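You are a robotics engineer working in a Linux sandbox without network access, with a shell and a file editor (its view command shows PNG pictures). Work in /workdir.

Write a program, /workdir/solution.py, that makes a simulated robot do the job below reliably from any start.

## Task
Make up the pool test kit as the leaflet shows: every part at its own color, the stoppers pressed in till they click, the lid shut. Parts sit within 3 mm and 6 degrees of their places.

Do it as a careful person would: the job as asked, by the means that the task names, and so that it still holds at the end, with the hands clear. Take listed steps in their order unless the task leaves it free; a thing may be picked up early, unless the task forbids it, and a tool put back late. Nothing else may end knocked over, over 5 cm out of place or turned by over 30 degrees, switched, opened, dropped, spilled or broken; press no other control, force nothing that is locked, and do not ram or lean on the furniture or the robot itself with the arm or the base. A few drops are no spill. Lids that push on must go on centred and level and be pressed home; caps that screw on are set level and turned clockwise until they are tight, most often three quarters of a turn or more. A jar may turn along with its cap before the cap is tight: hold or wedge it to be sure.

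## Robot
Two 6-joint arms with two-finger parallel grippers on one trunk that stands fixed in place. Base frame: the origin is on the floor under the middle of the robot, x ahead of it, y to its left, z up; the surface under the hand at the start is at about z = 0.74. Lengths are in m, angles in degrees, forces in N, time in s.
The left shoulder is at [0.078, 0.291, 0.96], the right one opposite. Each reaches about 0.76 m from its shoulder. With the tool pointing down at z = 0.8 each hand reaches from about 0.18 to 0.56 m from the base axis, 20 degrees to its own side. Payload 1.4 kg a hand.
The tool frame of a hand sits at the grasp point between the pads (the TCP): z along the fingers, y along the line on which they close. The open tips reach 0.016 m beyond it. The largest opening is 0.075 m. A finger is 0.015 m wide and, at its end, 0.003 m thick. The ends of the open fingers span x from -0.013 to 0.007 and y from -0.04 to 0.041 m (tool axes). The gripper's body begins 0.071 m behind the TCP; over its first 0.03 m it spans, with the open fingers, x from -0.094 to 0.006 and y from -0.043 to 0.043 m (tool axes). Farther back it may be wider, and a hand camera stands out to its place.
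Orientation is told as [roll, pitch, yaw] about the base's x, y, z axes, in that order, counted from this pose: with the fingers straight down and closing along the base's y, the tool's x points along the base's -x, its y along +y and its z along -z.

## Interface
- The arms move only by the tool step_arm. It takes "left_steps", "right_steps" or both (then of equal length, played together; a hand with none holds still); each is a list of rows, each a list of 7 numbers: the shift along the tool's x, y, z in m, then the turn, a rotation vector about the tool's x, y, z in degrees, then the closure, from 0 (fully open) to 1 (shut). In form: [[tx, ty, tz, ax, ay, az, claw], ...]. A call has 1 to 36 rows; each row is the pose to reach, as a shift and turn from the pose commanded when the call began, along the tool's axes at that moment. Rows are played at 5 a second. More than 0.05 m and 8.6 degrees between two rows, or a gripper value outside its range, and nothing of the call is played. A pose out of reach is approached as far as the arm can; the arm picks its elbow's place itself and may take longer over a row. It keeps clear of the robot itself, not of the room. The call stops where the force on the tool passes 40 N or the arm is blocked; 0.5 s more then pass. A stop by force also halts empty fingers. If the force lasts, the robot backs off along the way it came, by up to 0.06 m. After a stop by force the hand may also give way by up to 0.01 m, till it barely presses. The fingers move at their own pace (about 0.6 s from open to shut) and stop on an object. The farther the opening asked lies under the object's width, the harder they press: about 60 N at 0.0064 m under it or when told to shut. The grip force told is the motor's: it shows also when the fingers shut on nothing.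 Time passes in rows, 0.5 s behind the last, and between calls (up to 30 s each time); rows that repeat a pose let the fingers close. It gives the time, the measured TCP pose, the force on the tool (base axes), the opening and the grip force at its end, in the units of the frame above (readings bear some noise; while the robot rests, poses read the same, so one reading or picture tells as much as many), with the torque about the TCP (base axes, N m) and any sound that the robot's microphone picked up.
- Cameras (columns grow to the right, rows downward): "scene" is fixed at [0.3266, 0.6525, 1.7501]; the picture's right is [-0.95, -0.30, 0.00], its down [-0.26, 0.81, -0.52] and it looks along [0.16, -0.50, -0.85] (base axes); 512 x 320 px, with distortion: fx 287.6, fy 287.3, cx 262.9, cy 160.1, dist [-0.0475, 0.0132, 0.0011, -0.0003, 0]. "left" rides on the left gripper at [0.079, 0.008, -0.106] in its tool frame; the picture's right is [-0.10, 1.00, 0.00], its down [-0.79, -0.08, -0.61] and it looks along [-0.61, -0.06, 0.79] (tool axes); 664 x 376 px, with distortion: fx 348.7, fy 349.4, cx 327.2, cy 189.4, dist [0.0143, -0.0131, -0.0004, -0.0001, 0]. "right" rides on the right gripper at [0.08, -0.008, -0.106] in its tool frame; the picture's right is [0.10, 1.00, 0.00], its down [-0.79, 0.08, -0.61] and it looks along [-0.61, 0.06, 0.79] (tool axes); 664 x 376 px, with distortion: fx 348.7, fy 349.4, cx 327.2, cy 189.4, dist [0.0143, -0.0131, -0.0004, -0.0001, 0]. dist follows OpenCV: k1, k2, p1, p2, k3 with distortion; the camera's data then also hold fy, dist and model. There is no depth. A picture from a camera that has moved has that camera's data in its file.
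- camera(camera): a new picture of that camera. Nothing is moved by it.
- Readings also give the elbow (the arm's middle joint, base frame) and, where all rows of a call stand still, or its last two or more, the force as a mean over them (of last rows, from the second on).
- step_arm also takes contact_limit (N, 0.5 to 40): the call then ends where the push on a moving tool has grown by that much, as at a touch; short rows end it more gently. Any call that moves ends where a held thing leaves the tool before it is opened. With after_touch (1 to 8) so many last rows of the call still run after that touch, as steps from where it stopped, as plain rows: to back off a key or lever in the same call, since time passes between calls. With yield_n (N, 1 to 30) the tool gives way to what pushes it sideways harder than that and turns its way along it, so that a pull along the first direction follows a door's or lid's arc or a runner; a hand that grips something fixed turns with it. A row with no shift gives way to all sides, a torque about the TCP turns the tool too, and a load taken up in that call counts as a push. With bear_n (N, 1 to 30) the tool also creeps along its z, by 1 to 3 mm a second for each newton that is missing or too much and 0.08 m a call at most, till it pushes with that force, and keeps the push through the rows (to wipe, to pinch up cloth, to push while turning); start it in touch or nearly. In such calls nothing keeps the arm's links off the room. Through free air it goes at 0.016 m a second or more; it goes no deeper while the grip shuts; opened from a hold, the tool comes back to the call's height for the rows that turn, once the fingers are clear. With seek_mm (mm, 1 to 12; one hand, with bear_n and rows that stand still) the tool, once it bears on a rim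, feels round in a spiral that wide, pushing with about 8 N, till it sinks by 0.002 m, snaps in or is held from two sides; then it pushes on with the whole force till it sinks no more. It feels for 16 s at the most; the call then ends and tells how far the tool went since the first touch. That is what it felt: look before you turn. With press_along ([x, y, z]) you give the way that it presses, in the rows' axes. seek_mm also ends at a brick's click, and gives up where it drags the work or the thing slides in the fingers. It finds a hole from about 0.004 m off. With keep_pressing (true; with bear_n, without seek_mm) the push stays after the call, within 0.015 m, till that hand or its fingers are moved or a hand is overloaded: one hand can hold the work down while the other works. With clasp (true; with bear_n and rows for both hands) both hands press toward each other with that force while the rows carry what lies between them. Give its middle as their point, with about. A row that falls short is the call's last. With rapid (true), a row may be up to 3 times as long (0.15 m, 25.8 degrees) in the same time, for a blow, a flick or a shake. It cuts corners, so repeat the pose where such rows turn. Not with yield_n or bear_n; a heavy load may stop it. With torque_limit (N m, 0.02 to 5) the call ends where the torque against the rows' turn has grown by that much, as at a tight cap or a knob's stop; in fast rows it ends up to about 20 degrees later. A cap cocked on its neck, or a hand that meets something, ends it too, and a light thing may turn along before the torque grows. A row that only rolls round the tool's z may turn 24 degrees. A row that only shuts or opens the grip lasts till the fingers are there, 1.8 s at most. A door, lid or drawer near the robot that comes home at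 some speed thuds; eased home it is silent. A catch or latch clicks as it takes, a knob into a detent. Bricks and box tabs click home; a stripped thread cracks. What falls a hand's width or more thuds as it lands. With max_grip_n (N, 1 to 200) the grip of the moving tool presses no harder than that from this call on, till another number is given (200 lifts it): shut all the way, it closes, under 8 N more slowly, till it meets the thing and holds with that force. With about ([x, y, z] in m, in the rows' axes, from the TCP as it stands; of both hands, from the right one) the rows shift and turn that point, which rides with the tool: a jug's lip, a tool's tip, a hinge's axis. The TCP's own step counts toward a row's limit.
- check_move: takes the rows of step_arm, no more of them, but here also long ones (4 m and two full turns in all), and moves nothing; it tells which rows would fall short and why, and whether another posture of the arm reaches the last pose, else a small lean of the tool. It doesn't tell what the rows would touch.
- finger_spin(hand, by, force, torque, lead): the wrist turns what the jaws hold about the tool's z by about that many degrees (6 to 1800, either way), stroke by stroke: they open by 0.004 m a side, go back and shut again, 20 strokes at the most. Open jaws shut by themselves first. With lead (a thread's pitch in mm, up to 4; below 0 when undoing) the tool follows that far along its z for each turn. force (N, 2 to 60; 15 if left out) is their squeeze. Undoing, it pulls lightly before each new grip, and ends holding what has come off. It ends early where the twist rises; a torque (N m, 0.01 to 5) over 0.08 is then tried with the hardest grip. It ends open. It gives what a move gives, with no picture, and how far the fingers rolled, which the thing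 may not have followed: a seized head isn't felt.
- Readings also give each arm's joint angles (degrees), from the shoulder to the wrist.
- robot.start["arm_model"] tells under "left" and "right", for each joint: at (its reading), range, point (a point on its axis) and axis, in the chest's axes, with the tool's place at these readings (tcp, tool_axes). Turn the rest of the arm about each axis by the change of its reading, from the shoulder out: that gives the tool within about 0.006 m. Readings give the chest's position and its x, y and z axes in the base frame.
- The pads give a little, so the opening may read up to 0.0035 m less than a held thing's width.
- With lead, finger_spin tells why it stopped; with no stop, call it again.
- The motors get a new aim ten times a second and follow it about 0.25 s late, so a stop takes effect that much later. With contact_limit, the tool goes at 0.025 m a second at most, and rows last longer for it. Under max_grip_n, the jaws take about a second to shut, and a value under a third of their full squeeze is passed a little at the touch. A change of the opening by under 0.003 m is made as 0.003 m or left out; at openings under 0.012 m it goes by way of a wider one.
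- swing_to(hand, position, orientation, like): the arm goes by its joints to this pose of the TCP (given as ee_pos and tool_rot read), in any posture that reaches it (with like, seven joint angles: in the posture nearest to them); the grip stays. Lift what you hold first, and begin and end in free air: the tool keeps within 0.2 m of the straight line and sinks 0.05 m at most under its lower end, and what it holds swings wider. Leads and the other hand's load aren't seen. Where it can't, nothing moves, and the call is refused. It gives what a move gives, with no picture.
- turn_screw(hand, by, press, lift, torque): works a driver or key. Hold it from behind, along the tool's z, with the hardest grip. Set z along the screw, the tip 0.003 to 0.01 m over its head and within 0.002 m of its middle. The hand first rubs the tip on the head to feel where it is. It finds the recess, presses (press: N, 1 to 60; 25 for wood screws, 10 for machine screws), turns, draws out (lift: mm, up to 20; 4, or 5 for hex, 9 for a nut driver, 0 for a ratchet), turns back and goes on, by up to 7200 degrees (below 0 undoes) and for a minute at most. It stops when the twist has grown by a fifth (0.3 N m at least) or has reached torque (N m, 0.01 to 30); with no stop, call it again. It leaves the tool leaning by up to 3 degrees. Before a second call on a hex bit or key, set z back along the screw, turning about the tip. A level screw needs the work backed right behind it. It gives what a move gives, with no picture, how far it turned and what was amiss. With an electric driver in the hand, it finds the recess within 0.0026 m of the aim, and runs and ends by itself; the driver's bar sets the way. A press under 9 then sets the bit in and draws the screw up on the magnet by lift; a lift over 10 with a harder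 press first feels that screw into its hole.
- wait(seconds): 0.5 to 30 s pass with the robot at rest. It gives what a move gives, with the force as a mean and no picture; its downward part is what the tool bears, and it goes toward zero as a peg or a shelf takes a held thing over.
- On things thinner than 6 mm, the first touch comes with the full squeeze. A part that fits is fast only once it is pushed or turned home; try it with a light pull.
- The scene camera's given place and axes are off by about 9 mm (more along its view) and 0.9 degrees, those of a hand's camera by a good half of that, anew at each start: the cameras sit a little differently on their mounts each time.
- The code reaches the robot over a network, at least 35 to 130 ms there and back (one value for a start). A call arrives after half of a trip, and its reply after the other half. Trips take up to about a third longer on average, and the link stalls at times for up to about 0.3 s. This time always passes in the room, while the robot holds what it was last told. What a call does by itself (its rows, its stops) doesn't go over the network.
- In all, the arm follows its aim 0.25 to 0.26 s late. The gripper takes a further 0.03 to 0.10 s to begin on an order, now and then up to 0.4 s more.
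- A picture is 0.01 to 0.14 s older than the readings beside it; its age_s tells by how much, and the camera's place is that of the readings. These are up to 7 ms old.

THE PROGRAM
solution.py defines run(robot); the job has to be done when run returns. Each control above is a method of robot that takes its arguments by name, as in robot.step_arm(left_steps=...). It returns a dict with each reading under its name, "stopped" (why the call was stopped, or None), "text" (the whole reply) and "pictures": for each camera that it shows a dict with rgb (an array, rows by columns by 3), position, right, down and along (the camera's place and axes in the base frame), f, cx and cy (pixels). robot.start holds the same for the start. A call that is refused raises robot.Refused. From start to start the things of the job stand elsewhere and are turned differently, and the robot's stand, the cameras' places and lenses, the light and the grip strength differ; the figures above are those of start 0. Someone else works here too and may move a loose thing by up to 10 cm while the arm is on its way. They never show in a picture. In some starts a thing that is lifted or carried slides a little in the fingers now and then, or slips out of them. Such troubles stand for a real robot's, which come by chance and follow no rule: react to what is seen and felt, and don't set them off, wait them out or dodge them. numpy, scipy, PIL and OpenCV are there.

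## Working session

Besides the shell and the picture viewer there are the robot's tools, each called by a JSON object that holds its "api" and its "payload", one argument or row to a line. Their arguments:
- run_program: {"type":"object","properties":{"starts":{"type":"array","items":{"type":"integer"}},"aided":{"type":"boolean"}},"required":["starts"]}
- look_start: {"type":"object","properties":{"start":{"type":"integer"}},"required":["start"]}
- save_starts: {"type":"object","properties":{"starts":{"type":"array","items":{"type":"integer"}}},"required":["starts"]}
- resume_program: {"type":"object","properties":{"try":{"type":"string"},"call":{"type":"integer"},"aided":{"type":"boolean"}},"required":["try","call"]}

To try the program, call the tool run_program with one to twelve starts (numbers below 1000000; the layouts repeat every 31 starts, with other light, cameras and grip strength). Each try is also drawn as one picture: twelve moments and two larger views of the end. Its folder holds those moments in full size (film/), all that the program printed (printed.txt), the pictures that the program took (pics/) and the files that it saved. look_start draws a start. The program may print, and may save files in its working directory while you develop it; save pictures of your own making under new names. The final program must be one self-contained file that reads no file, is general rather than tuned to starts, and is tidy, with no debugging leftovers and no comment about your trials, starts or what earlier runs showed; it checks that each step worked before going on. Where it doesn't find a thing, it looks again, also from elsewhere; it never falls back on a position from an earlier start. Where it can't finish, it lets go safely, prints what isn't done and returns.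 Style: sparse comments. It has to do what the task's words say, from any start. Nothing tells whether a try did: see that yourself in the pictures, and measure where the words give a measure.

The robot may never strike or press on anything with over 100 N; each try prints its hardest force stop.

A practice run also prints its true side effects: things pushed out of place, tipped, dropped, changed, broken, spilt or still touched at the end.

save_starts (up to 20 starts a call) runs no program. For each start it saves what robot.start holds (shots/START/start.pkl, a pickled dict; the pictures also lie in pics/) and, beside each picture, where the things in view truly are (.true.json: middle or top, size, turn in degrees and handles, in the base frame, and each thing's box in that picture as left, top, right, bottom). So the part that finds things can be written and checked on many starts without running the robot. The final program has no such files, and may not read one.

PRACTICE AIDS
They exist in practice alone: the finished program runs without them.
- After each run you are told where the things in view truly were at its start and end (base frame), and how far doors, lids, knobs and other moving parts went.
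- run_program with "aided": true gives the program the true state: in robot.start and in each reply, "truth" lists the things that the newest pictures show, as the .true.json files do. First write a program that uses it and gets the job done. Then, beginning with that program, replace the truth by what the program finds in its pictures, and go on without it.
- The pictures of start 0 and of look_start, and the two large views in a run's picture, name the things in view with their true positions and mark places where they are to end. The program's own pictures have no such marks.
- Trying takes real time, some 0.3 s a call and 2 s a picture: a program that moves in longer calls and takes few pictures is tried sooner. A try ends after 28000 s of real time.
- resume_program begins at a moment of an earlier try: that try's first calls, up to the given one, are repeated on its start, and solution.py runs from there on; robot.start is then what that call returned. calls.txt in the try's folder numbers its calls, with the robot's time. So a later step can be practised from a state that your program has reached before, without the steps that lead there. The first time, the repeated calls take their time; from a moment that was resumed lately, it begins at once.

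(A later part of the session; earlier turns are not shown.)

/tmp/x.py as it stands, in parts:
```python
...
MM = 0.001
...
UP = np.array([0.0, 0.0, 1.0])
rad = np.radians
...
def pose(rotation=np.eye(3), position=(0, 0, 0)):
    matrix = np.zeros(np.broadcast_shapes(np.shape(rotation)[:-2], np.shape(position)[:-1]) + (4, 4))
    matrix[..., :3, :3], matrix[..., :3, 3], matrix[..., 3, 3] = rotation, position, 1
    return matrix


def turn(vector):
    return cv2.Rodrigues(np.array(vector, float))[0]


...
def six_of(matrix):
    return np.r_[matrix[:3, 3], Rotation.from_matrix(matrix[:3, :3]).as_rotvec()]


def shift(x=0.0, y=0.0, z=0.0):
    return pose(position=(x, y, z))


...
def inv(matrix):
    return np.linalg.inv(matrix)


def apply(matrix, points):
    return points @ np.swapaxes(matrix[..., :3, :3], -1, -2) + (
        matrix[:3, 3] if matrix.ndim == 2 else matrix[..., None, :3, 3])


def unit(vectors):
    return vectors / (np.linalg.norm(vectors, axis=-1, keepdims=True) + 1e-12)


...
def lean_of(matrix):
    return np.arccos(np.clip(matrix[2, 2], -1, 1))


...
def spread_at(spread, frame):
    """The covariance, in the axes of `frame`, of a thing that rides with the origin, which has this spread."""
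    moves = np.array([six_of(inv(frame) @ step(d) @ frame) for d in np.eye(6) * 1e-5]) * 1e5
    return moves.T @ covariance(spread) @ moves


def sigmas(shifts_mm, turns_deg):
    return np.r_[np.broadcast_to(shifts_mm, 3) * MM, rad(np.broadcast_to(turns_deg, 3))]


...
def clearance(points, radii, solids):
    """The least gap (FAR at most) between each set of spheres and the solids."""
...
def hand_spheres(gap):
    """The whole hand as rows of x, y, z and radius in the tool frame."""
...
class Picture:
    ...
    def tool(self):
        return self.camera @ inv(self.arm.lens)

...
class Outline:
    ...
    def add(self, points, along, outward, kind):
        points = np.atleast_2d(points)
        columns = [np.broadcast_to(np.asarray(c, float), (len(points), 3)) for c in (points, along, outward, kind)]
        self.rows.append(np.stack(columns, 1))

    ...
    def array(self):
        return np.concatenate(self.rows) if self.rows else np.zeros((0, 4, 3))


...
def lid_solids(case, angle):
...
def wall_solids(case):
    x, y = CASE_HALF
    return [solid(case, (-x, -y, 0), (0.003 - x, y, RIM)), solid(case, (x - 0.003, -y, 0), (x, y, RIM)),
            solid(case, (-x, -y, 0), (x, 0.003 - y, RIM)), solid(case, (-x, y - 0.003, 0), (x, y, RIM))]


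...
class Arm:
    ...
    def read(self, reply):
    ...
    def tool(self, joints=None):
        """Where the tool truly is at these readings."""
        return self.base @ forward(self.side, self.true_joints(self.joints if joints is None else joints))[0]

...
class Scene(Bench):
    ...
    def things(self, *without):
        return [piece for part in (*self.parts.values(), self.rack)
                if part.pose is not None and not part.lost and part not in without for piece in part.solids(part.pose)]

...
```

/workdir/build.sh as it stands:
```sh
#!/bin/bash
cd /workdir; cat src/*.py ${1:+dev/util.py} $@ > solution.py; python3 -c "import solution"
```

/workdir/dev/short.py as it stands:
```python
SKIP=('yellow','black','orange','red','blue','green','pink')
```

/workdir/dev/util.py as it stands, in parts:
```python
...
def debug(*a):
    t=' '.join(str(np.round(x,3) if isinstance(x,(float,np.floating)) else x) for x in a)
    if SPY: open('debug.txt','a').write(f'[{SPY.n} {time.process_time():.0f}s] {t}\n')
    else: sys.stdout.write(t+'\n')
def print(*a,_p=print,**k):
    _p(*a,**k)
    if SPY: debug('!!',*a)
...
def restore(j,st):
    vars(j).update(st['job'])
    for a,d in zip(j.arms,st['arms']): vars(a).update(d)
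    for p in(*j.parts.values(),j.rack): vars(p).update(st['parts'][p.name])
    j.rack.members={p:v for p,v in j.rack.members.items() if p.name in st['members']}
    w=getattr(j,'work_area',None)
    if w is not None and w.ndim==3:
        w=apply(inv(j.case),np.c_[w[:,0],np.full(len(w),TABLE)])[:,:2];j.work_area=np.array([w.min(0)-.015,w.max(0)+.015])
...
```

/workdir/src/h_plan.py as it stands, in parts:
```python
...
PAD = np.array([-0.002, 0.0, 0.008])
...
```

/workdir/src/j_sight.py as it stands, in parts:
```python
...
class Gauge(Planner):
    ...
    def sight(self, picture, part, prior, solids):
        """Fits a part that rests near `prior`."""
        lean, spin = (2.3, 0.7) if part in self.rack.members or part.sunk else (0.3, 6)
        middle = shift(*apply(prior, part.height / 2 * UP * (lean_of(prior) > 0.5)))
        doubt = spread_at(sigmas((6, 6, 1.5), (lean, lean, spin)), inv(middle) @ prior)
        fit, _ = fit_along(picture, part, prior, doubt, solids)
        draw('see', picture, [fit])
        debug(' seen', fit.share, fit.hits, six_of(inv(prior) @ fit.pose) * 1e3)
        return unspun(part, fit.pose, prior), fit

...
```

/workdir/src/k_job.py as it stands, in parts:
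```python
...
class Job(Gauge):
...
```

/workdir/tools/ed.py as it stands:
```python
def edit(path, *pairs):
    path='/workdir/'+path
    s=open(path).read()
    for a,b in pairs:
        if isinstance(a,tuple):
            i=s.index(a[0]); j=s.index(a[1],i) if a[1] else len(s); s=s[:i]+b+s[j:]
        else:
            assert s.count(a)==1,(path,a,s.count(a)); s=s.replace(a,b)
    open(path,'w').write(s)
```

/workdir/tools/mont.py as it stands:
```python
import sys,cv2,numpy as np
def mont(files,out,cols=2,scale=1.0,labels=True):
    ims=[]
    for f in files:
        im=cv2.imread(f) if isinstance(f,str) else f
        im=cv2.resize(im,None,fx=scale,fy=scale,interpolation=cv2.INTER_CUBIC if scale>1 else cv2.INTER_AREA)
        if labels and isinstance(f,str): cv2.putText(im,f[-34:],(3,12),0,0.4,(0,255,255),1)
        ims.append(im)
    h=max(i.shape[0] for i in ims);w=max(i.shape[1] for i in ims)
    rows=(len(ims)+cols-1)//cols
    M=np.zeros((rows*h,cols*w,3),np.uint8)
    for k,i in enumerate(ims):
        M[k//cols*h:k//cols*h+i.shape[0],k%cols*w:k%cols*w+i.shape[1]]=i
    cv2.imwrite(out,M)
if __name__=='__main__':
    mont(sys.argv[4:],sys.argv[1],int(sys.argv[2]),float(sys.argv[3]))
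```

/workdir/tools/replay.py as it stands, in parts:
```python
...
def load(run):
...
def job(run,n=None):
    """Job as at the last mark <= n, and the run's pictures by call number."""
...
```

```bash
cd /workdir && grep -h -n "def lid_solids" -A14 src/*.py; grep -h -n -E "^(CASE_HALF|LID_|HINGE|RIM|PLATE|TAB)" src/*.py; grep -h -n "def room_for" -A16 src/*.py; cd tools; cat > s8.py <<'EOF'
from replay import *
S.debug=lambda*a:None
for run,ns in (('069_start42',(333,334,335)),('069_start135',(312,313,314)),('069_start166',(305,306,307)),('069_start197',(302,303,304)),('065_start73',(464,))):
    L=pickle.load(open(f'/workdir/runs/{run}/log.pkl','rb'))
    j=Job(types.SimpleNamespace(start=L['start']));restore(j,pickle.loads(L['marks'][max(m for m in L['marks'] if m<ns[0])]))
    a=j.arms[1]
    for n,k,kw,r in L['moves']:
        if ns[0]-4<=n<=ns[-1]+1:
            a.read(r);t=a.tool();sp=hand_spheres(a.gap);c=apply(t,sp[:,:3]);lid=lid_solids(j.case,rad(25))
            d=np.array([clearance(c[i:i+1],sp[i,3],lid) for i in range(len(sp))]);i=d.argmin()
            print(run,n,'yaw %.0f'%np.degrees(np.arctan2(t[1,2],t[0,2])),'room %.0f'%(d.min()*1e3),'sphere',sp[i]*1e3,'in case',apply(inv(j.case),c[i])*1e3,'F',a.force,'L',r['left_contact_force'])
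EOF
python3 s8.py
```

```text
41:def lid_solids(case, angle):
42-    lid, half = lid_frame(case, angle), CASE_HALF[1]
43-    return [solid(lid, (-LID_LENGTH, -half, LID_DEPTH - 0.004), (0, half, LID_DEPTH)),
44-            solid(lid, (-LID_LENGTH, -half, 0), (0, 0.004 - half, LID_DEPTH)),
45-            solid(lid, (-LID_LENGTH, half - 0.004, 0), (0, half, LID_DEPTH)),
46-            solid(lid, (-LID_LENGTH, -half, 0), (0.004 - LID_LENGTH, half, LID_DEPTH)),
47-            solid(lid, (-0.006, -half, 0), (0, half, LID_DEPTH)),
48-            solid(lid, (-LID_LENGTH - 0.02, -0.025, -0.004), (-LID_LENGTH, 0.025, 0.013))]
49-
50-
51-def wall_solids(case):
52-    x, y = CASE_HALF
53-    return [solid(case, (-x, -y, 0), (0.003 - x, y, RIM)), solid(case, (x - 0.003, -y, 0), (x, y, RIM)),
54-            solid(case, (-x, -y, 0), (x, 0.003 - y, RIM)), solid(case, (-x, y - 0.003, 0), (x, y, RIM))]
55-
18:TABLE = 0.74
4:PLATE, FLOOR, RIM, POCKET_TOP = 0.029, 0.004, 0.0455, 0.023
5:CASE_HALF = np.array([0.0825, 0.145])
7:HINGE = np.array([0.084, 0.0, 0.0455])
8:TAB_PINCH, TAB_WIDTH = np.array([-0.183, 0.0, 0.01]), 0.05
9:LID_LENGTH, LID_DEPTH, LID_OPEN = 0.168, 0.066, rad(110)
10:PLATE_RGB = (212, 217, 230)
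134:LID_ANGLES = rad(np.r_[110:-1:-5, -2])
42:def room_for(arm, joints, opening, solids):
43-    hand = hand_spheres(round(opening, 3))
44-    return np.minimum(gap_to(arm, joints, hand, solids), gap_to_body(arm, joints, hand))
45-
46-
47-def travel(start, end):
48-    return np.linalg.norm((end - start) * [1, 1, 0.8, 0.5, 0.5, 0.3], axis=-1)
49-
50-
51-def strain(joints):
52-    """A cost for postures in which the arm is hard to steer."""
53-    margin = np.degrees(joint_margin(joints))
54-    stretch = np.nan_to_num(-np.degrees(joints[..., 2]))
55-    return np.where(margin > 2, np.maximum(0, 8 - margin) / 4 + (np.maximum(0, stretch - 30) / 15) ** 2, np.inf)
56-
57-
58-def tucked(arm, heading, radius=0.22, height=1.02, tilt=rad(10)):
069_start42 329 yaw 3 room -13 sphere [  86.    0. -114.   20.] in case [  50.27 -152.47  106.9 ] F [-3.9 -0.7  0.3] L [1.6, -0.6, -0.8]
069_start42 330 yaw 2 room -12 sphere [  86.    0. -114.   20.] in case [  52.3  -153.47  107.88] F [-12.7  -1.7   0.2] L [1.6, -1.8, -1.2]
069_start42 331 yaw 2 room -11 sphere [  86.    0. -114.   20.] in case [  52.44 -154.35  107.96] F [-3.3 -0.6  0.3] L [2.5, -1.7, -1.3]
069_start42 333 yaw 0 room -15 sphere [  86.    0. -114.   20.] in case [  54.48 -150.15  107.9 ] F [-3.3 -1.5 -0.1] L [2.1, -0.2, -1.5]
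069_start42 334 yaw -0 room -17 sphere [  86.    0. -114.   20.] in case [  54.55 -148.42  106.98] F [-2.   0.1  0. ] L [1.8, 0.0, -0.6]
069_start42 335 yaw 0 room 30 sphere [-5.33 12.03 15.    1.48] in case [ 213.29 -136.46  189.61] F [-1.4  0.7  1.1] L [1.7, -1.7, -1.0]
069_start42 336 yaw 0 room 30 sphere [-5.33 12.03 15.    1.48] in case [ 213.29 -136.46  189.51] F [-0.8  0.5  0.4] L [2.4, -1.1, -1.3]
069_start135 309 yaw 3 room -12 sphere [  86.    0. -114.   20.] in case [  52.   -153.17   95.62] F [-3.3 -0.8 -0.8] L [0.7, 0.4, -1.1]
069_start135 310 yaw 3 room -12 sphere [  86.    0. -114.   20.] in case [  52.05 -153.17   95.66] F [-2.5  0.1  0.1] L [0.3, -0.1, -1.1]
069_start135 312 yaw 0 room -17 sphere [  86.    0. -114.   20.] in case [  55.22 -148.05   95.51] F [-3.3 -1.5  0.8] L [1.3, 0.1, -1.4]
069_start135 313 yaw 0 room -17 sphere [  86.    0. -114.   20.] in case [  54.82 -147.93   96.16] F [-1.7 -0.5  1.1] L [0.9, 0.5, -1.3]
069_start135 314 yaw 0 room 30 sphere [-5.33 12.03 15.    1.48] in case [ 212.82 -136.29  187.53] F [-0.2 -0.7 -0.6] L [0.9, 0.2, -1.7]
069_start135 315 yaw 0 room 30 sphere [-5.33 12.03 15.    1.48] in case [ 212.82 -136.28  187.58] F [ 0.6 -0.3 -0.9] L [1.9, 0.4, -1.4]
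069_start166 302 yaw 4 room -7 sphere [  86.    0. -114.   20.] in case [  51.19 -157.79  108.21] F [-3.7  0.   0.5] L [1.6, -1.5, -1.2]
069_start166 303 yaw 4 room -7 sphere [  86.    0. -114.   20.] in case [  51.24 -157.79  108.21] F [-4.  -0.6  0.8] L [2.0, -1.4, -0.1]
069_start166 305 yaw 3 room -11 sphere [  86.    0. -114.   20.] in case [  53.43 -154.22  107.21] F [-0.9 -0.8  0. ] L [3.2, -2.4, -1.2]
069_start166 306 yaw 3 room -11 sphere [  86.    0. -114.   20.] in case [  53.69 -153.85  106.83] F [0.3 0.9 1.1] L [2.5, -1.4, -1.8]
069_start166 307 yaw 3 room 30 sphere [-5.33 11.98 15.    1.48] in case [ 209.52 -135.28  187.33] F [-2.3 -0.9 -0.6] L [1.6, -0.5, -0.6]
069_start166 308 yaw 3 room 30 sphere [-5.33 11.98 15.    1.48] in case [ 209.52 -135.28  187.33] F [-3.  -0.6  0.6] L [1.9, -0.3, -1.0]
069_start197 298 yaw 3 room -10 sphere [  86.    0. -114.   20.] in case [  50.26 -155.45  107.12] F [-4.3 -0.6 -0.2] L [1.8, -0.3, -1.7]
069_start197 300 yaw -1 room -17 sphere [  86.    0. -114.   20.] in case [  55.11 -147.53  110.61] F [ 3.1  0.  -0.4] L [0.9, -1.1, 0.1]
069_start197 301 yaw -2 room -18 sphere [  86.    0. -114.   20.] in case [  55.44 -147.43  111.56] F [10.4  0.9 -1.7] L [1.5, -1.5, -0.6]
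069_start197 302 yaw -2 room -18 sphere [  86.    0. -114.   20.] in case [  55.45 -147.44  110.86] F [ 1.8 -0.9  2. ] L [1.4, -0.9, -1.0]
069_start197 303 yaw -2 room -18 sphere [  86.    0. -114.   20.] in case [  55.95 -147.25  110.45] F [ 0.3 -1.2  0.6] L [1.4, -0.6, -0.5]
069_start197 304 yaw -1 room 30 sphere [-5.33 12.18 15.    1.48] in case [ 210.78 -134.31  189.09] F [-2.6 -0.8 -0.5] L [1.4, -1.1, -0.9]
069_start197 305 yaw -1 room 30 sphere [-5.33 12.18 15.    1.48] in case [ 210.78 -134.31  189.09] F [-2.7 -1.5 -0.6] L [1.7, -0.9, -1.8]
065_start73 461 yaw 9 room 5 sphere [  86.    0. -114.   20.] in case [  46.72 -169.57  105.72] F [-5.  -1.4  0. ] L [2.1, -2.0, -2.1]
065_start73 462 yaw 9 room 5 sphere [  86.    0. -114.   20.] in case [  46.71 -169.52  105.69] F [-2.3 -0.1  0.7] L [2.0, -2.3, -0.8]
065_start73 464 yaw 9 room 5 sphere [  86.    0. -114.   20.] in case [  47.01 -169.51  106.07] F [-2.3 -0.6  0.7] L [2.1, -1.9, -1.1]
065_start73 465 yaw 6 room 30 sphere [-5.33 11.48 15.    1.48] in case [ 200.55 -132.61  179.24] F [-0.9  0.1 -0.5] L [1.9, -1.8, -1.4]
```

```bash
cd /workdir && python3 - <<'EOF'
import cv2,numpy as np
ims=[]
for f in ('070_start135/d0313_see.jpg','070_start135/d0317_see.jpg','070_start228/d0294_see.jpg','070_start228/d0401_see.jpg'):
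    im=cv2.imread('runs/'+f);m=(im[...,1]>200)&(im[...,0]<90)&(im[...,2]<90);y,x=np.nonzero(m);cx,cy=int(np.median(x)),int(np.median(y))
    c=cv2.getRectSubPix(im,(200,420),(cx,cy));ims.append(cv2.resize(c,None,fx=2,fy=2,interpolation=cv2.INTER_NEAREST))
cv2.imwrite('v/m.png',np.hstack(ims))
EOF
grep -h "def box_edges" -A22 src/*.py; sed -n '/^def fit_outline/,/^def /p' src/b_vision.py | head -70; grep -n "^def " src/b_vision.py
```

```text
def box_edges(outline, eye, half, height, paint, spacing):
    """Adds the edges of a box that stand out against what lies behind it."""
    half, middle = np.r_[half, height / 2], height / 2 * UP
    for a, b in ((0, 1), (0, 2), (1, 2)):
        for sa, sb in itertools.product((1, -1), repeat=2):
            first, second, along = sa * np.eye(3)[a], sb * np.eye(3)[b], np.eye(3)[3 - a - b] * half
            if ((eye - middle) @ first > half[a]) != ((eye - middle) @ second > half[b]):
                point = middle + (first + second) * half
                outline.line(point - along, point + along, unit(first + second), PAINTS[paint], spacing)


class Slide(Part):
    round, foot, height, half = False, 0.006, 0.088, np.array([0.011, 0.002])
    stands, snug = False, True
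    drops = (0.006, 0), (0.014, 1), (0.022, 2), (0.03, 3.5)
    holds = [(yaw, (0, 0, 0.08), 0.004, 0) for yaw in (0, 180)] + [
        (yaw + angle, turn(rad(yaw + angle) * UP) @ (abs(angle) / 5 * MM, 0, 0.08), 0.022, 1 + (angle / 11) ** 2)
        for yaw in (90, -90) for angle in (0, 16, -16, 25, -25, 33, -33)]

    def __init__(self, paint):
        super().__init__(f'{paint} slide')
        self.paint = paint
        self.probes = [(np.array([x, 0, z]), paint) for x in (-0.008, 0, 0.008) for z in (0.034, 0.074)]
3:def sample(image, pixels):
10:def log_colour(rgb):
90:def find_edges(picture, frame, outline, reach, hidden, judge):
120:def known_step(logs, centres, steps):
162:def best_fit(fits):
```

View /workdir/v/m.png

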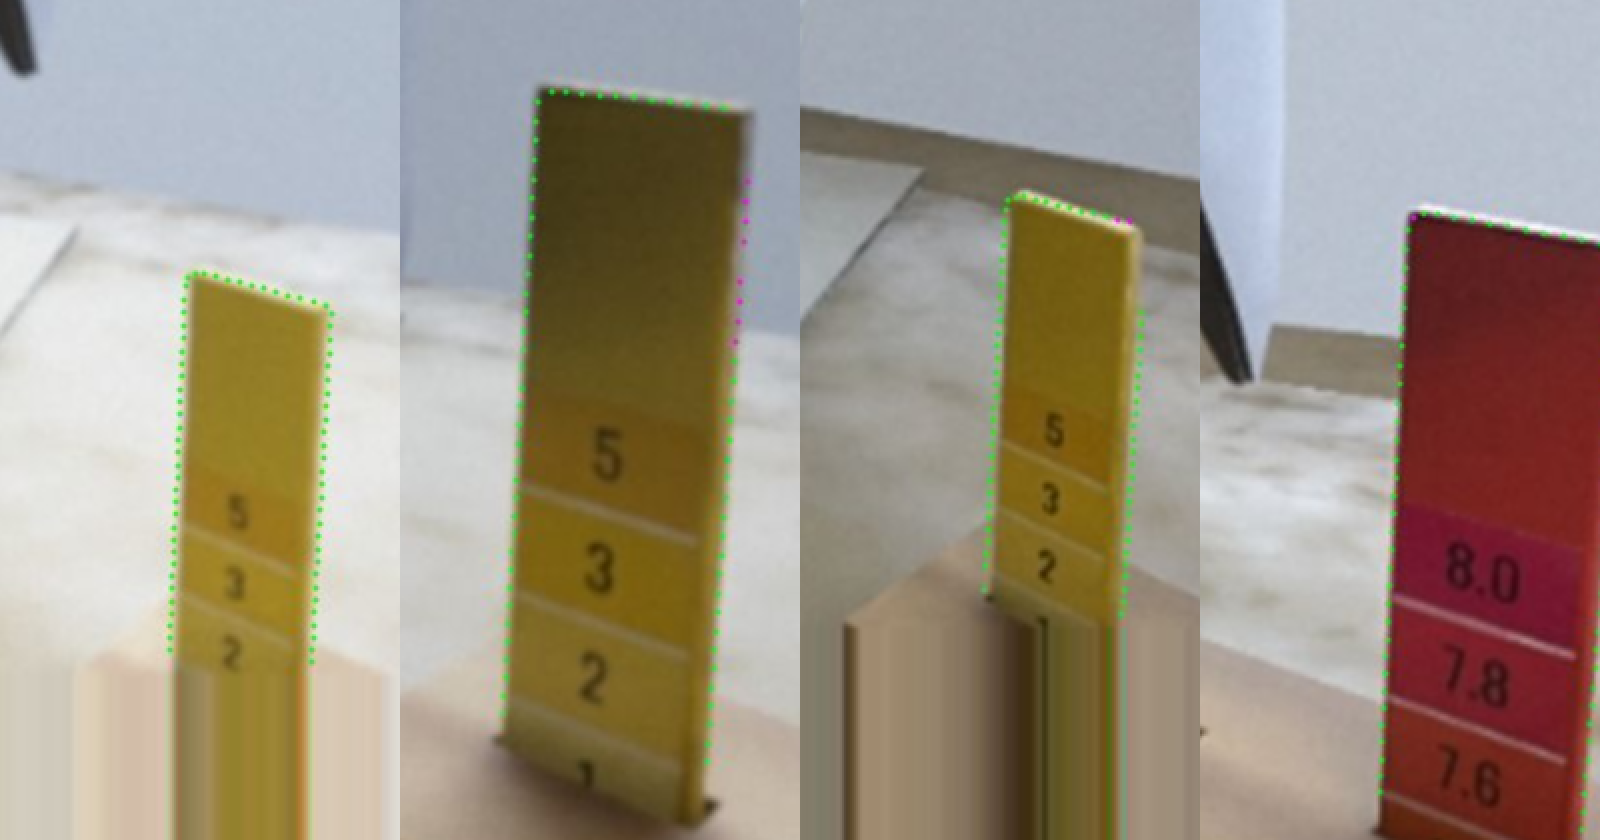

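```bash
cd /workdir/tools; cat > s9.py <<'EOF'
from replay import *
import re,glob
S.debug=lambda*a:None
for run in sys.argv[1:]:
    run=run.split('/')[-1]
    L=pickle.load(open(f'/workdir/runs/{run}/log.pkl','rb'))
    j=Job(types.SimpleNamespace(start=L['start']));restore(j,pickle.loads(L['marks'][min(L['marks'])]))
    cur=None
    for l in open(f'/workdir/runs/{run}/debug.txt'):
        m=re.search(r'\] (\w+(?: \w+)?) (left|right) tilt ([\d.]+) ([\d.]+)',l)
        if m: cur=m if 'slide' in m[1] else None
        g=re.match(r'\[(\d+) \S+\]  gap ([\d.]+)',l)
        if g and cur:
            a=j.arms[cur[2]=='right'];a.read(next(r for n,k,kw,r in L['moves'] if n==int(g[1])));t=a.tool();p=j.parts[cur[1]].pose
            pad=apply(inv(p)@t,PAD)*1e3;y=(inv(p)@t)[:3,1]
            print(run,cur[1][:3],'tilt',cur[3],cur[4],'gap',g[2],'pad in slide',pad.round(1),'angle %.0f'%((np.degrees(np.arctan2(y[1],y[0]))+90)%180-90))
EOF
python3 s9.py ../runs/070* ../runs/069* 065_start73 065_start72 065_start77 067_start88 067_start94 062_start66 062_start67 067_start85 067_start86 067_start95; sed -n '/^class Fit/,$p' ../src/b_vision.py | head -110 | grep -n -i "swell"
```

```text
070_start135 yel tilt 45.0 0.022 gap 1.9 pad in slide [-7.6 17.8 78.5] angle 24
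070_start135 yel tilt 45.0 0.004 gap 3.0 pad in slide [ 2.  -2.8 80. ] angle 25
070_start135 red tilt 30.0 0.004 gap 3.0 pad in slide [-32.9 -44.7  79.4] angle 26
070_start197 yel tilt 45.0 0.022 gap 0.0 pad in slide [-8.9 12.4 77.7] angle 25
070_start197 yel tilt 55.0 0.004 gap 3.1 pad in slide [ 9.7 -7.1 78.5] angle 67
070_start197 red tilt 50.0 0.004 gap 3.1 pad in slide [ -4.6 -30.4  79. ] angle 70
070_start228 yel tilt 45.0 0.022 gap 0.0 pad in slide [-8.3 33.4 82.1] angle 24
070_start228 yel tilt 70.0 0.004 gap 3.1 pad in slide [-2.5  6.4 81.1] angle 73
070_start228 red tilt 40.0 0.022 gap 20.0 pad in slide [ 0.3 -1.7 79.3] angle 8
070_start259 yel tilt 50.0 0.022 gap 2.4 pad in slide [-7.8 20.  83. ] angle 24
070_start259 yel tilt 45.0 0.004 gap 3.0 pad in slide [ 1.  -2.8 81. ] angle 30
070_start259 red tilt 65.0 0.004 gap 3.0 pad in slide [-17.4 -38.7  80. ] angle 30
069_start135 yel tilt 50.0 0.022 gap 21.1 pad in slide [-4.7  6.6 78.4] angle 15
069_start166 yel tilt 45.0 0.022 gap 21.0 pad in slide [-3.2  6.7 78.1] angle 17
069_start166 red tilt 55.0 0.022 gap 21.3 pad in slide [-0.3  4.8 77.2] angle 12
069_start197 yel tilt 45.0 0.022 gap 21.4 pad in slide [-0.5  7.  78.3] angle 15
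069_start197 red tilt 45.0 0.022 gap 21.4 pad in slide [ 2.2  4.7 75.9] angle 9
069_start42 yel tilt 45.0 0.022 gap 21.1 pad in slide [-2.9  5.5 75.9] angle 16
069_start42 red tilt 45.0 0.022 gap 21.1 pad in slide [-6.4  6.7 79.3] angle 9
065_start73 yel tilt 45.0 0.022 gap 20.0 pad in slide [-2.8 -7.4 77. ] angle 24
065_start72 yel tilt 30.0 0.022 gap 21.1 pad in slide [ 2.3 -0.1 77.1] angle -1
065_start72 red tilt 20.0 0.022 gap 21.1 pad in slide [ 1.6 -3.3 79.2] angle -1
065_start77 yel tilt 30.0 0.022 gap 20.9 pad in slide [-0.1  0.6 76. ] angle -1
065_start77 red tilt 20.0 0.022 gap 21.2 pad in slide [-0.3 -1.4 78.5] angle -1
067_start88 yel tilt 35.0 0.022 gap 20.9 pad in slide [-0.1  2.5 77.5] angle -3
067_start88 red tilt 30.0 0.022 gap 21.0 pad in slide [ 1.8 -0.9 79.9] angle -2
067_start94 yel tilt 25.0 0.022 gap 21.1 pad in slide [-2.3 -1.8 78.4] angle 1
067_start94 red tilt 20.0 0.022 gap 20.8 pad in slide [-2.4  0.4 78.1] angle -2
062_start66 yel tilt 30.0 0.022 gap 21.0 pad in slide [-1.3  0.7 80. ] angle -2
062_start66 red tilt 25.0 0.022 gap 21.0 pad in slide [-2.4 -2.1 78.5] angle -2
062_start67 yel tilt 30.0 0.022 gap 21.1 pad in slide [-0.3  2.  78.9] angle -3
062_start67 red tilt 25.0 0.022 gap 20.9 pad in slide [-0.9  1.1 80.2] angle -2
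067_start85 yel tilt 30.0 0.004 gap 3.0 pad in slide [-1.9 -0.6 79.2] angle -87
067_start85 red tilt 30.0 0.004 gap 3.0 pad in slide [-1.4  6.6 78.7] angle -89
067_start86 yel tilt 15.0 0.004 gap 3.1 pad in slide [ 0.3 -2.6 79.2] angle 88
067_start86 red tilt 15.0 0.004 gap 3.1 pad in slide [ 0.1 -3.6 79.4] angle 90
067_start95 yel tilt 60.0 0.004 gap 2.9 pad in slide [-1.1  1.7 80.6] angle 90
067_start95 red tilt 60.0 0.004 gap 2.9 pad in slide [-4.9 -1.7 81. ] angle 87
10:        self.pose, swell = prior, 0.0
17:                return ((picture.project(apply(frame, edges[:, 0])) - pixels) * normals).sum(1) + swell
25:                change = doubt @ (slopes.T @ (trust * miss) + weight @ np.r_[six_of(inv(prior) @ self.pose), swell])
26:                self.pose, swell = self.pose @ step(-change[:6]), swell - change[6]
27:        self.edges, self.pixels, self.miss, self.swell = edges, pixels, misses(self.pose), swell  # dev
```

```bash
cd /workdir/tools && grep -h -n "^def standing" -A4 ../src/*.py; grep -h -n "^def sigmas" -A5 ../src/*.py;grep -h -n "^def spread_at" -A8 ../src/*.py; grep -h "^def fit_along" -A14 ../src/*.py; cat > e.py <<'EOF'
from ed import edit
edit('src/j_sight.py',
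('''        """Fits a part that rests near `prior`."""
''','''        """Fits a part that rests near `prior`. Seen aslant, a slide's glaring rim hides how far off it is."""
'''),
("""        middle = shift(*apply(prior, part.height / 2 * UP * (lean_of(prior) > 0.5)))
        doubt = spread_at(sigmas((6, 6, 1.5), (lean, lean, spin)), inv(middle) @ prior)
""","""        middle = apply(prior, part.height / 2 * UP * (lean_of(prior) > 0.5))
        ray = unit((middle - picture.eye) * [1, 1, 0])
        aslant = part in self.rack.members and not part.round and 0.17 < abs(ray @ prior[:3, 0]) < 0.75
        along_ray = pose(turn(np.arctan2(ray[1], ray[0]) * UP), middle)
        doubt = spread_at(sigmas((0.3 if aslant else 6, 6, 1.5), (lean, lean, spin)), inv(along_ray) @ prior)
"""))
edit('src/d_parts.py',("abs(angle) / 5 * MM","abs(angle) / 6 * MM"))
EOF
python3 e.py && cd .. && ./build.sh dev/short.py && cd tools && cat > s10.py <<'EOF'
from replay import *
import re
S.debug=lambda*a:None
for run in sys.argv[1:]:
    run=run.split('/')[-1]
    j,pics,L=job(run,None);cur=None;done=set()
    for l in open(f'/workdir/runs/{run}/debug.txt'):
        m=re.search(r'\] (\w+(?: \w+)?) (left|right) tilt ([\d.]+) ([\d.]+)',l)
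        if m:
            cur=m if 'slide' in m[1] and m[1] not in done and not('070' in run and 'red' in m[1]) else None
            if cur: done.add(m[1]);p=j.parts[m[1]];seen=p.pose
        g=re.match(r'\[(\d+) \S+\]  seen',l)
        if g and cur:
            P=pics[int(g[1])];screens=j.things(p,p.host)+wall_solids(j.case)
            seen,fit=j.sight(P,p,seen,screens)
            print(run,cur[1][:3],cur[3],cur[4],'share %.2f'%fit.share,fit.hits,'swell %.1f'%fit.swell,'top',(apply(inv(p.pose)@seen,.08*UP)*1e3).round(1),six_of(inv(p.pose)@seen)[3:]*57)
EOF
python3 s10.py ../runs/070* ../runs/069* 065_start73 067_start88 067_start95
```

```text
55:def standing(x, y, yaw=0.0, z=TABLE):
56-    return pose(turn([0, 0, yaw]), (x, y, z))
57-
58-
59-def inv(matrix):
91:def sigmas(shifts_mm, turns_deg):
92-    return np.r_[np.broadcast_to(shifts_mm, 3) * MM, rad(np.broadcast_to(turns_deg, 3))]
93-
94-
95-def tool_axes(yaw, tilt, roll=0.0):
96-    """Fingers pointing down, then tilted forward, with the camera behind them."""
85:def spread_at(spread, frame):
86-    """The covariance, in the axes of `frame`, of a thing that rides with the origin, which has this spread."""
87-    moves = np.array([six_of(inv(frame) @ step(d) @ frame) for d in np.eye(6) * 1e-5]) * 1e5
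88-    return moves.T @ covariance(spread) @ moves
89-
90-
91-def sigmas(shifts_mm, turns_deg):
92-    return np.r_[np.broadcast_to(shifts_mm, 3) * MM, rad(np.broadcast_to(turns_deg, 3))]
93-
def fit_along(picture, part, prior, spread, solids, hidden=None):
    """Stripes also fit when shifted along themselves, so other places are tried. Gives the fit and the slip."""
    best, chosen = fit_part(picture, part, prior, spread, solids, hidden=hidden), np.eye(4)
    least = 1.4 * best.score + 5
    for slip in part.slips if best.share < 0.72 else ():
        fit = fit_part(picture, part, prior @ slip, spread, solids, hidden=hidden)
        if fit.share > 0.55 and fit.score > least:
            best, chosen, least = fit, slip, fit.score
    return best, chosen


def view_quality(picture, part, frame, solids):
    points = apply(frame, np.array([point for point, _ in part.probes]))
    shown = picture.shows(picture.project(points))
    if not shown.any():
070_start135 yel 45.0 0.022 share 0.96 67 swell -1.4 top [-1.8  2.  78.7] [-1.17 -1.68 -0.44]
070_start135 yel 45.0 0.022 share 0.40 33 swell 0.0 top [-1.7  0.6 79.2] [-0.31 -1.36 -0.47]
070_start197 yel 45.0 0.022 share 0.94 68 swell -0.9 top [-2.  -1.5 78.1] [ 0.79 -0.88 -0.29]
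070_start197 yel 45.0 0.022 share 0.80 66 swell -0.9 top [-4.5  2.9 79.5] [-2.04 -3.08 -0.55]
070_start228 yel 45.0 0.022 share 0.44 32 swell 0.1 top [ 2.7  3.8 81.6] [-0.92 -1.59 -0.05]
070_start259 yel 45.0 0.022 share 0.91 71 swell -1.3 top [-0.8  2.2 79.2] [-0.94 -1.63 -0.45]
070_start259 yel 45.0 0.022 share 0.55 46 swell -1.3 top [-2.5  6.8 80.3] [-4.01 -3.13 -0.81]
069_start135 yel 50.0 0.022 share 0.97 69 swell -1.0 top [-3.4  0.1 78.8] [-0.5  -1.4  -0.31]
069_start135 yel 50.0 0.022 share 0.82 68 swell -1.1 top [-3.3  2.5 80.2] [-2.12 -1.59 -0.44]
069_start166 yel 45.0 0.022 share 0.95 76 swell -0.9 top [-1.2 -0.2 79.1] [ 0.16 -0.8  -0.3 ]
069_start166 yel 45.0 0.022 share 0.92 76 swell -1.0 top [-1.3  1.3 79.5] [-0.83 -1.12 -0.47]
069_start166 red 55.0 0.022 share 0.97 71 swell -0.7 top [ 0.4  1.  79.2] [-0.35 -0.77 -0.1 ]
069_start166 red 55.0 0.022 share 0.90 75 swell -0.6 top [ 0.4  1.1 80. ] [-0.45 -0.54 -0.12]
069_start197 yel 45.0 0.022 share 1.00 70 swell -0.9 top [-0.7 -1.4 78. ] [ 1.08 -0.6  -0.3 ]
069_start197 yel 45.0 0.022 share 0.86 71 swell -0.9 top [-2.5  3.3 79.6] [-2.05 -2.33 -0.48]
069_start197 red 45.0 0.022 share 1.00 73 swell -0.7 top [ 4.1 -0.1 77.9] [ 1.25 -0.45 -0.13]
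069_start197 red 45.0 0.022 share 0.95 77 swell -0.6 top [ 2.2  2.2 79. ] [-0.55 -1.06 -0.2 ]
069_start42 yel 45.0 0.022 share 0.96 76 swell -0.9 top [-2.6 -1.1 79. ] [ 0.26 -0.84 -0.31]
069_start42 yel 45.0 0.022 share 0.92 76 swell -1.0 top [-1.4  2.  79.7] [-1.31 -1.49 -0.49]
069_start42 red 45.0 0.022 share 0.91 72 swell -0.8 top [-0.4  0.2 78.7] [ 0.04 -0.75 -0.15]
069_start42 red 45.0 0.022 share 0.87 72 swell -0.7 top [-2.6  2.  79.6] [-1.56 -0.96 -0.21]
065_start73 yel 45.0 0.022 share 0.96 75 swell -0.9 top [-4.9 -5.2 77.9] [ 1.73 -0.42 -0.34]
065_start73 yel 45.0 0.022 share 0.88 71 swell -0.9 top [-5.1 -3.5 78.9] [ 0.76 -0.88 -0.62]
067_start88 yel 35.0 0.022 share 0.88 75 swell -0.6 top [ 1.1  0.4 78.8] [ 0.28 -0.51 -0.08]
067_start88 yel 35.0 0.022 share 0.99 82 swell -0.3 top [ 0.5  0.6 78.2] [ 2.4  -0.3  -0.13]
067_start88 red 30.0 0.022 share 0.76 65 swell -0.4 top [ 1.1 -2.5 79.1] [ 1.02 -0.5  -0.12]
067_start88 red 30.0 0.022 share 0.78 65 swell -0.4 top [ 0.9 -1.6 78.1] [ 1.91 -0.42 -0.17]
067_start95 yel 60.0 0.004 share 0.82 32 swell -0.5 top [ 1.6  0.4 79.2] [0.66 0.68 0.22]
067_start95 yel 60.0 0.004 share 0.93 77 swell -1.4 top [-2.3  1.6 80.6] [2.63 0.83 1.63]
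067_start95 red 60.0 0.004 share 0.95 21 swell 0.2 top [ 0.7  0.1 79.8] [ 1.72 -0.2  -0.18]
067_start95 red 60.0 0.004 share 0.44 12 swell -0.0 top [ 0.8 -1.  79.7] [ 2.64 -0.17 -0.18]
```

```bash
cd /workdir && sed -i 's|abs(angle) / 6 \* MM|abs(angle) / 12 * MM|' src/d_parts.py && ./build.sh dev/short.py
```

```text
(no output)
```

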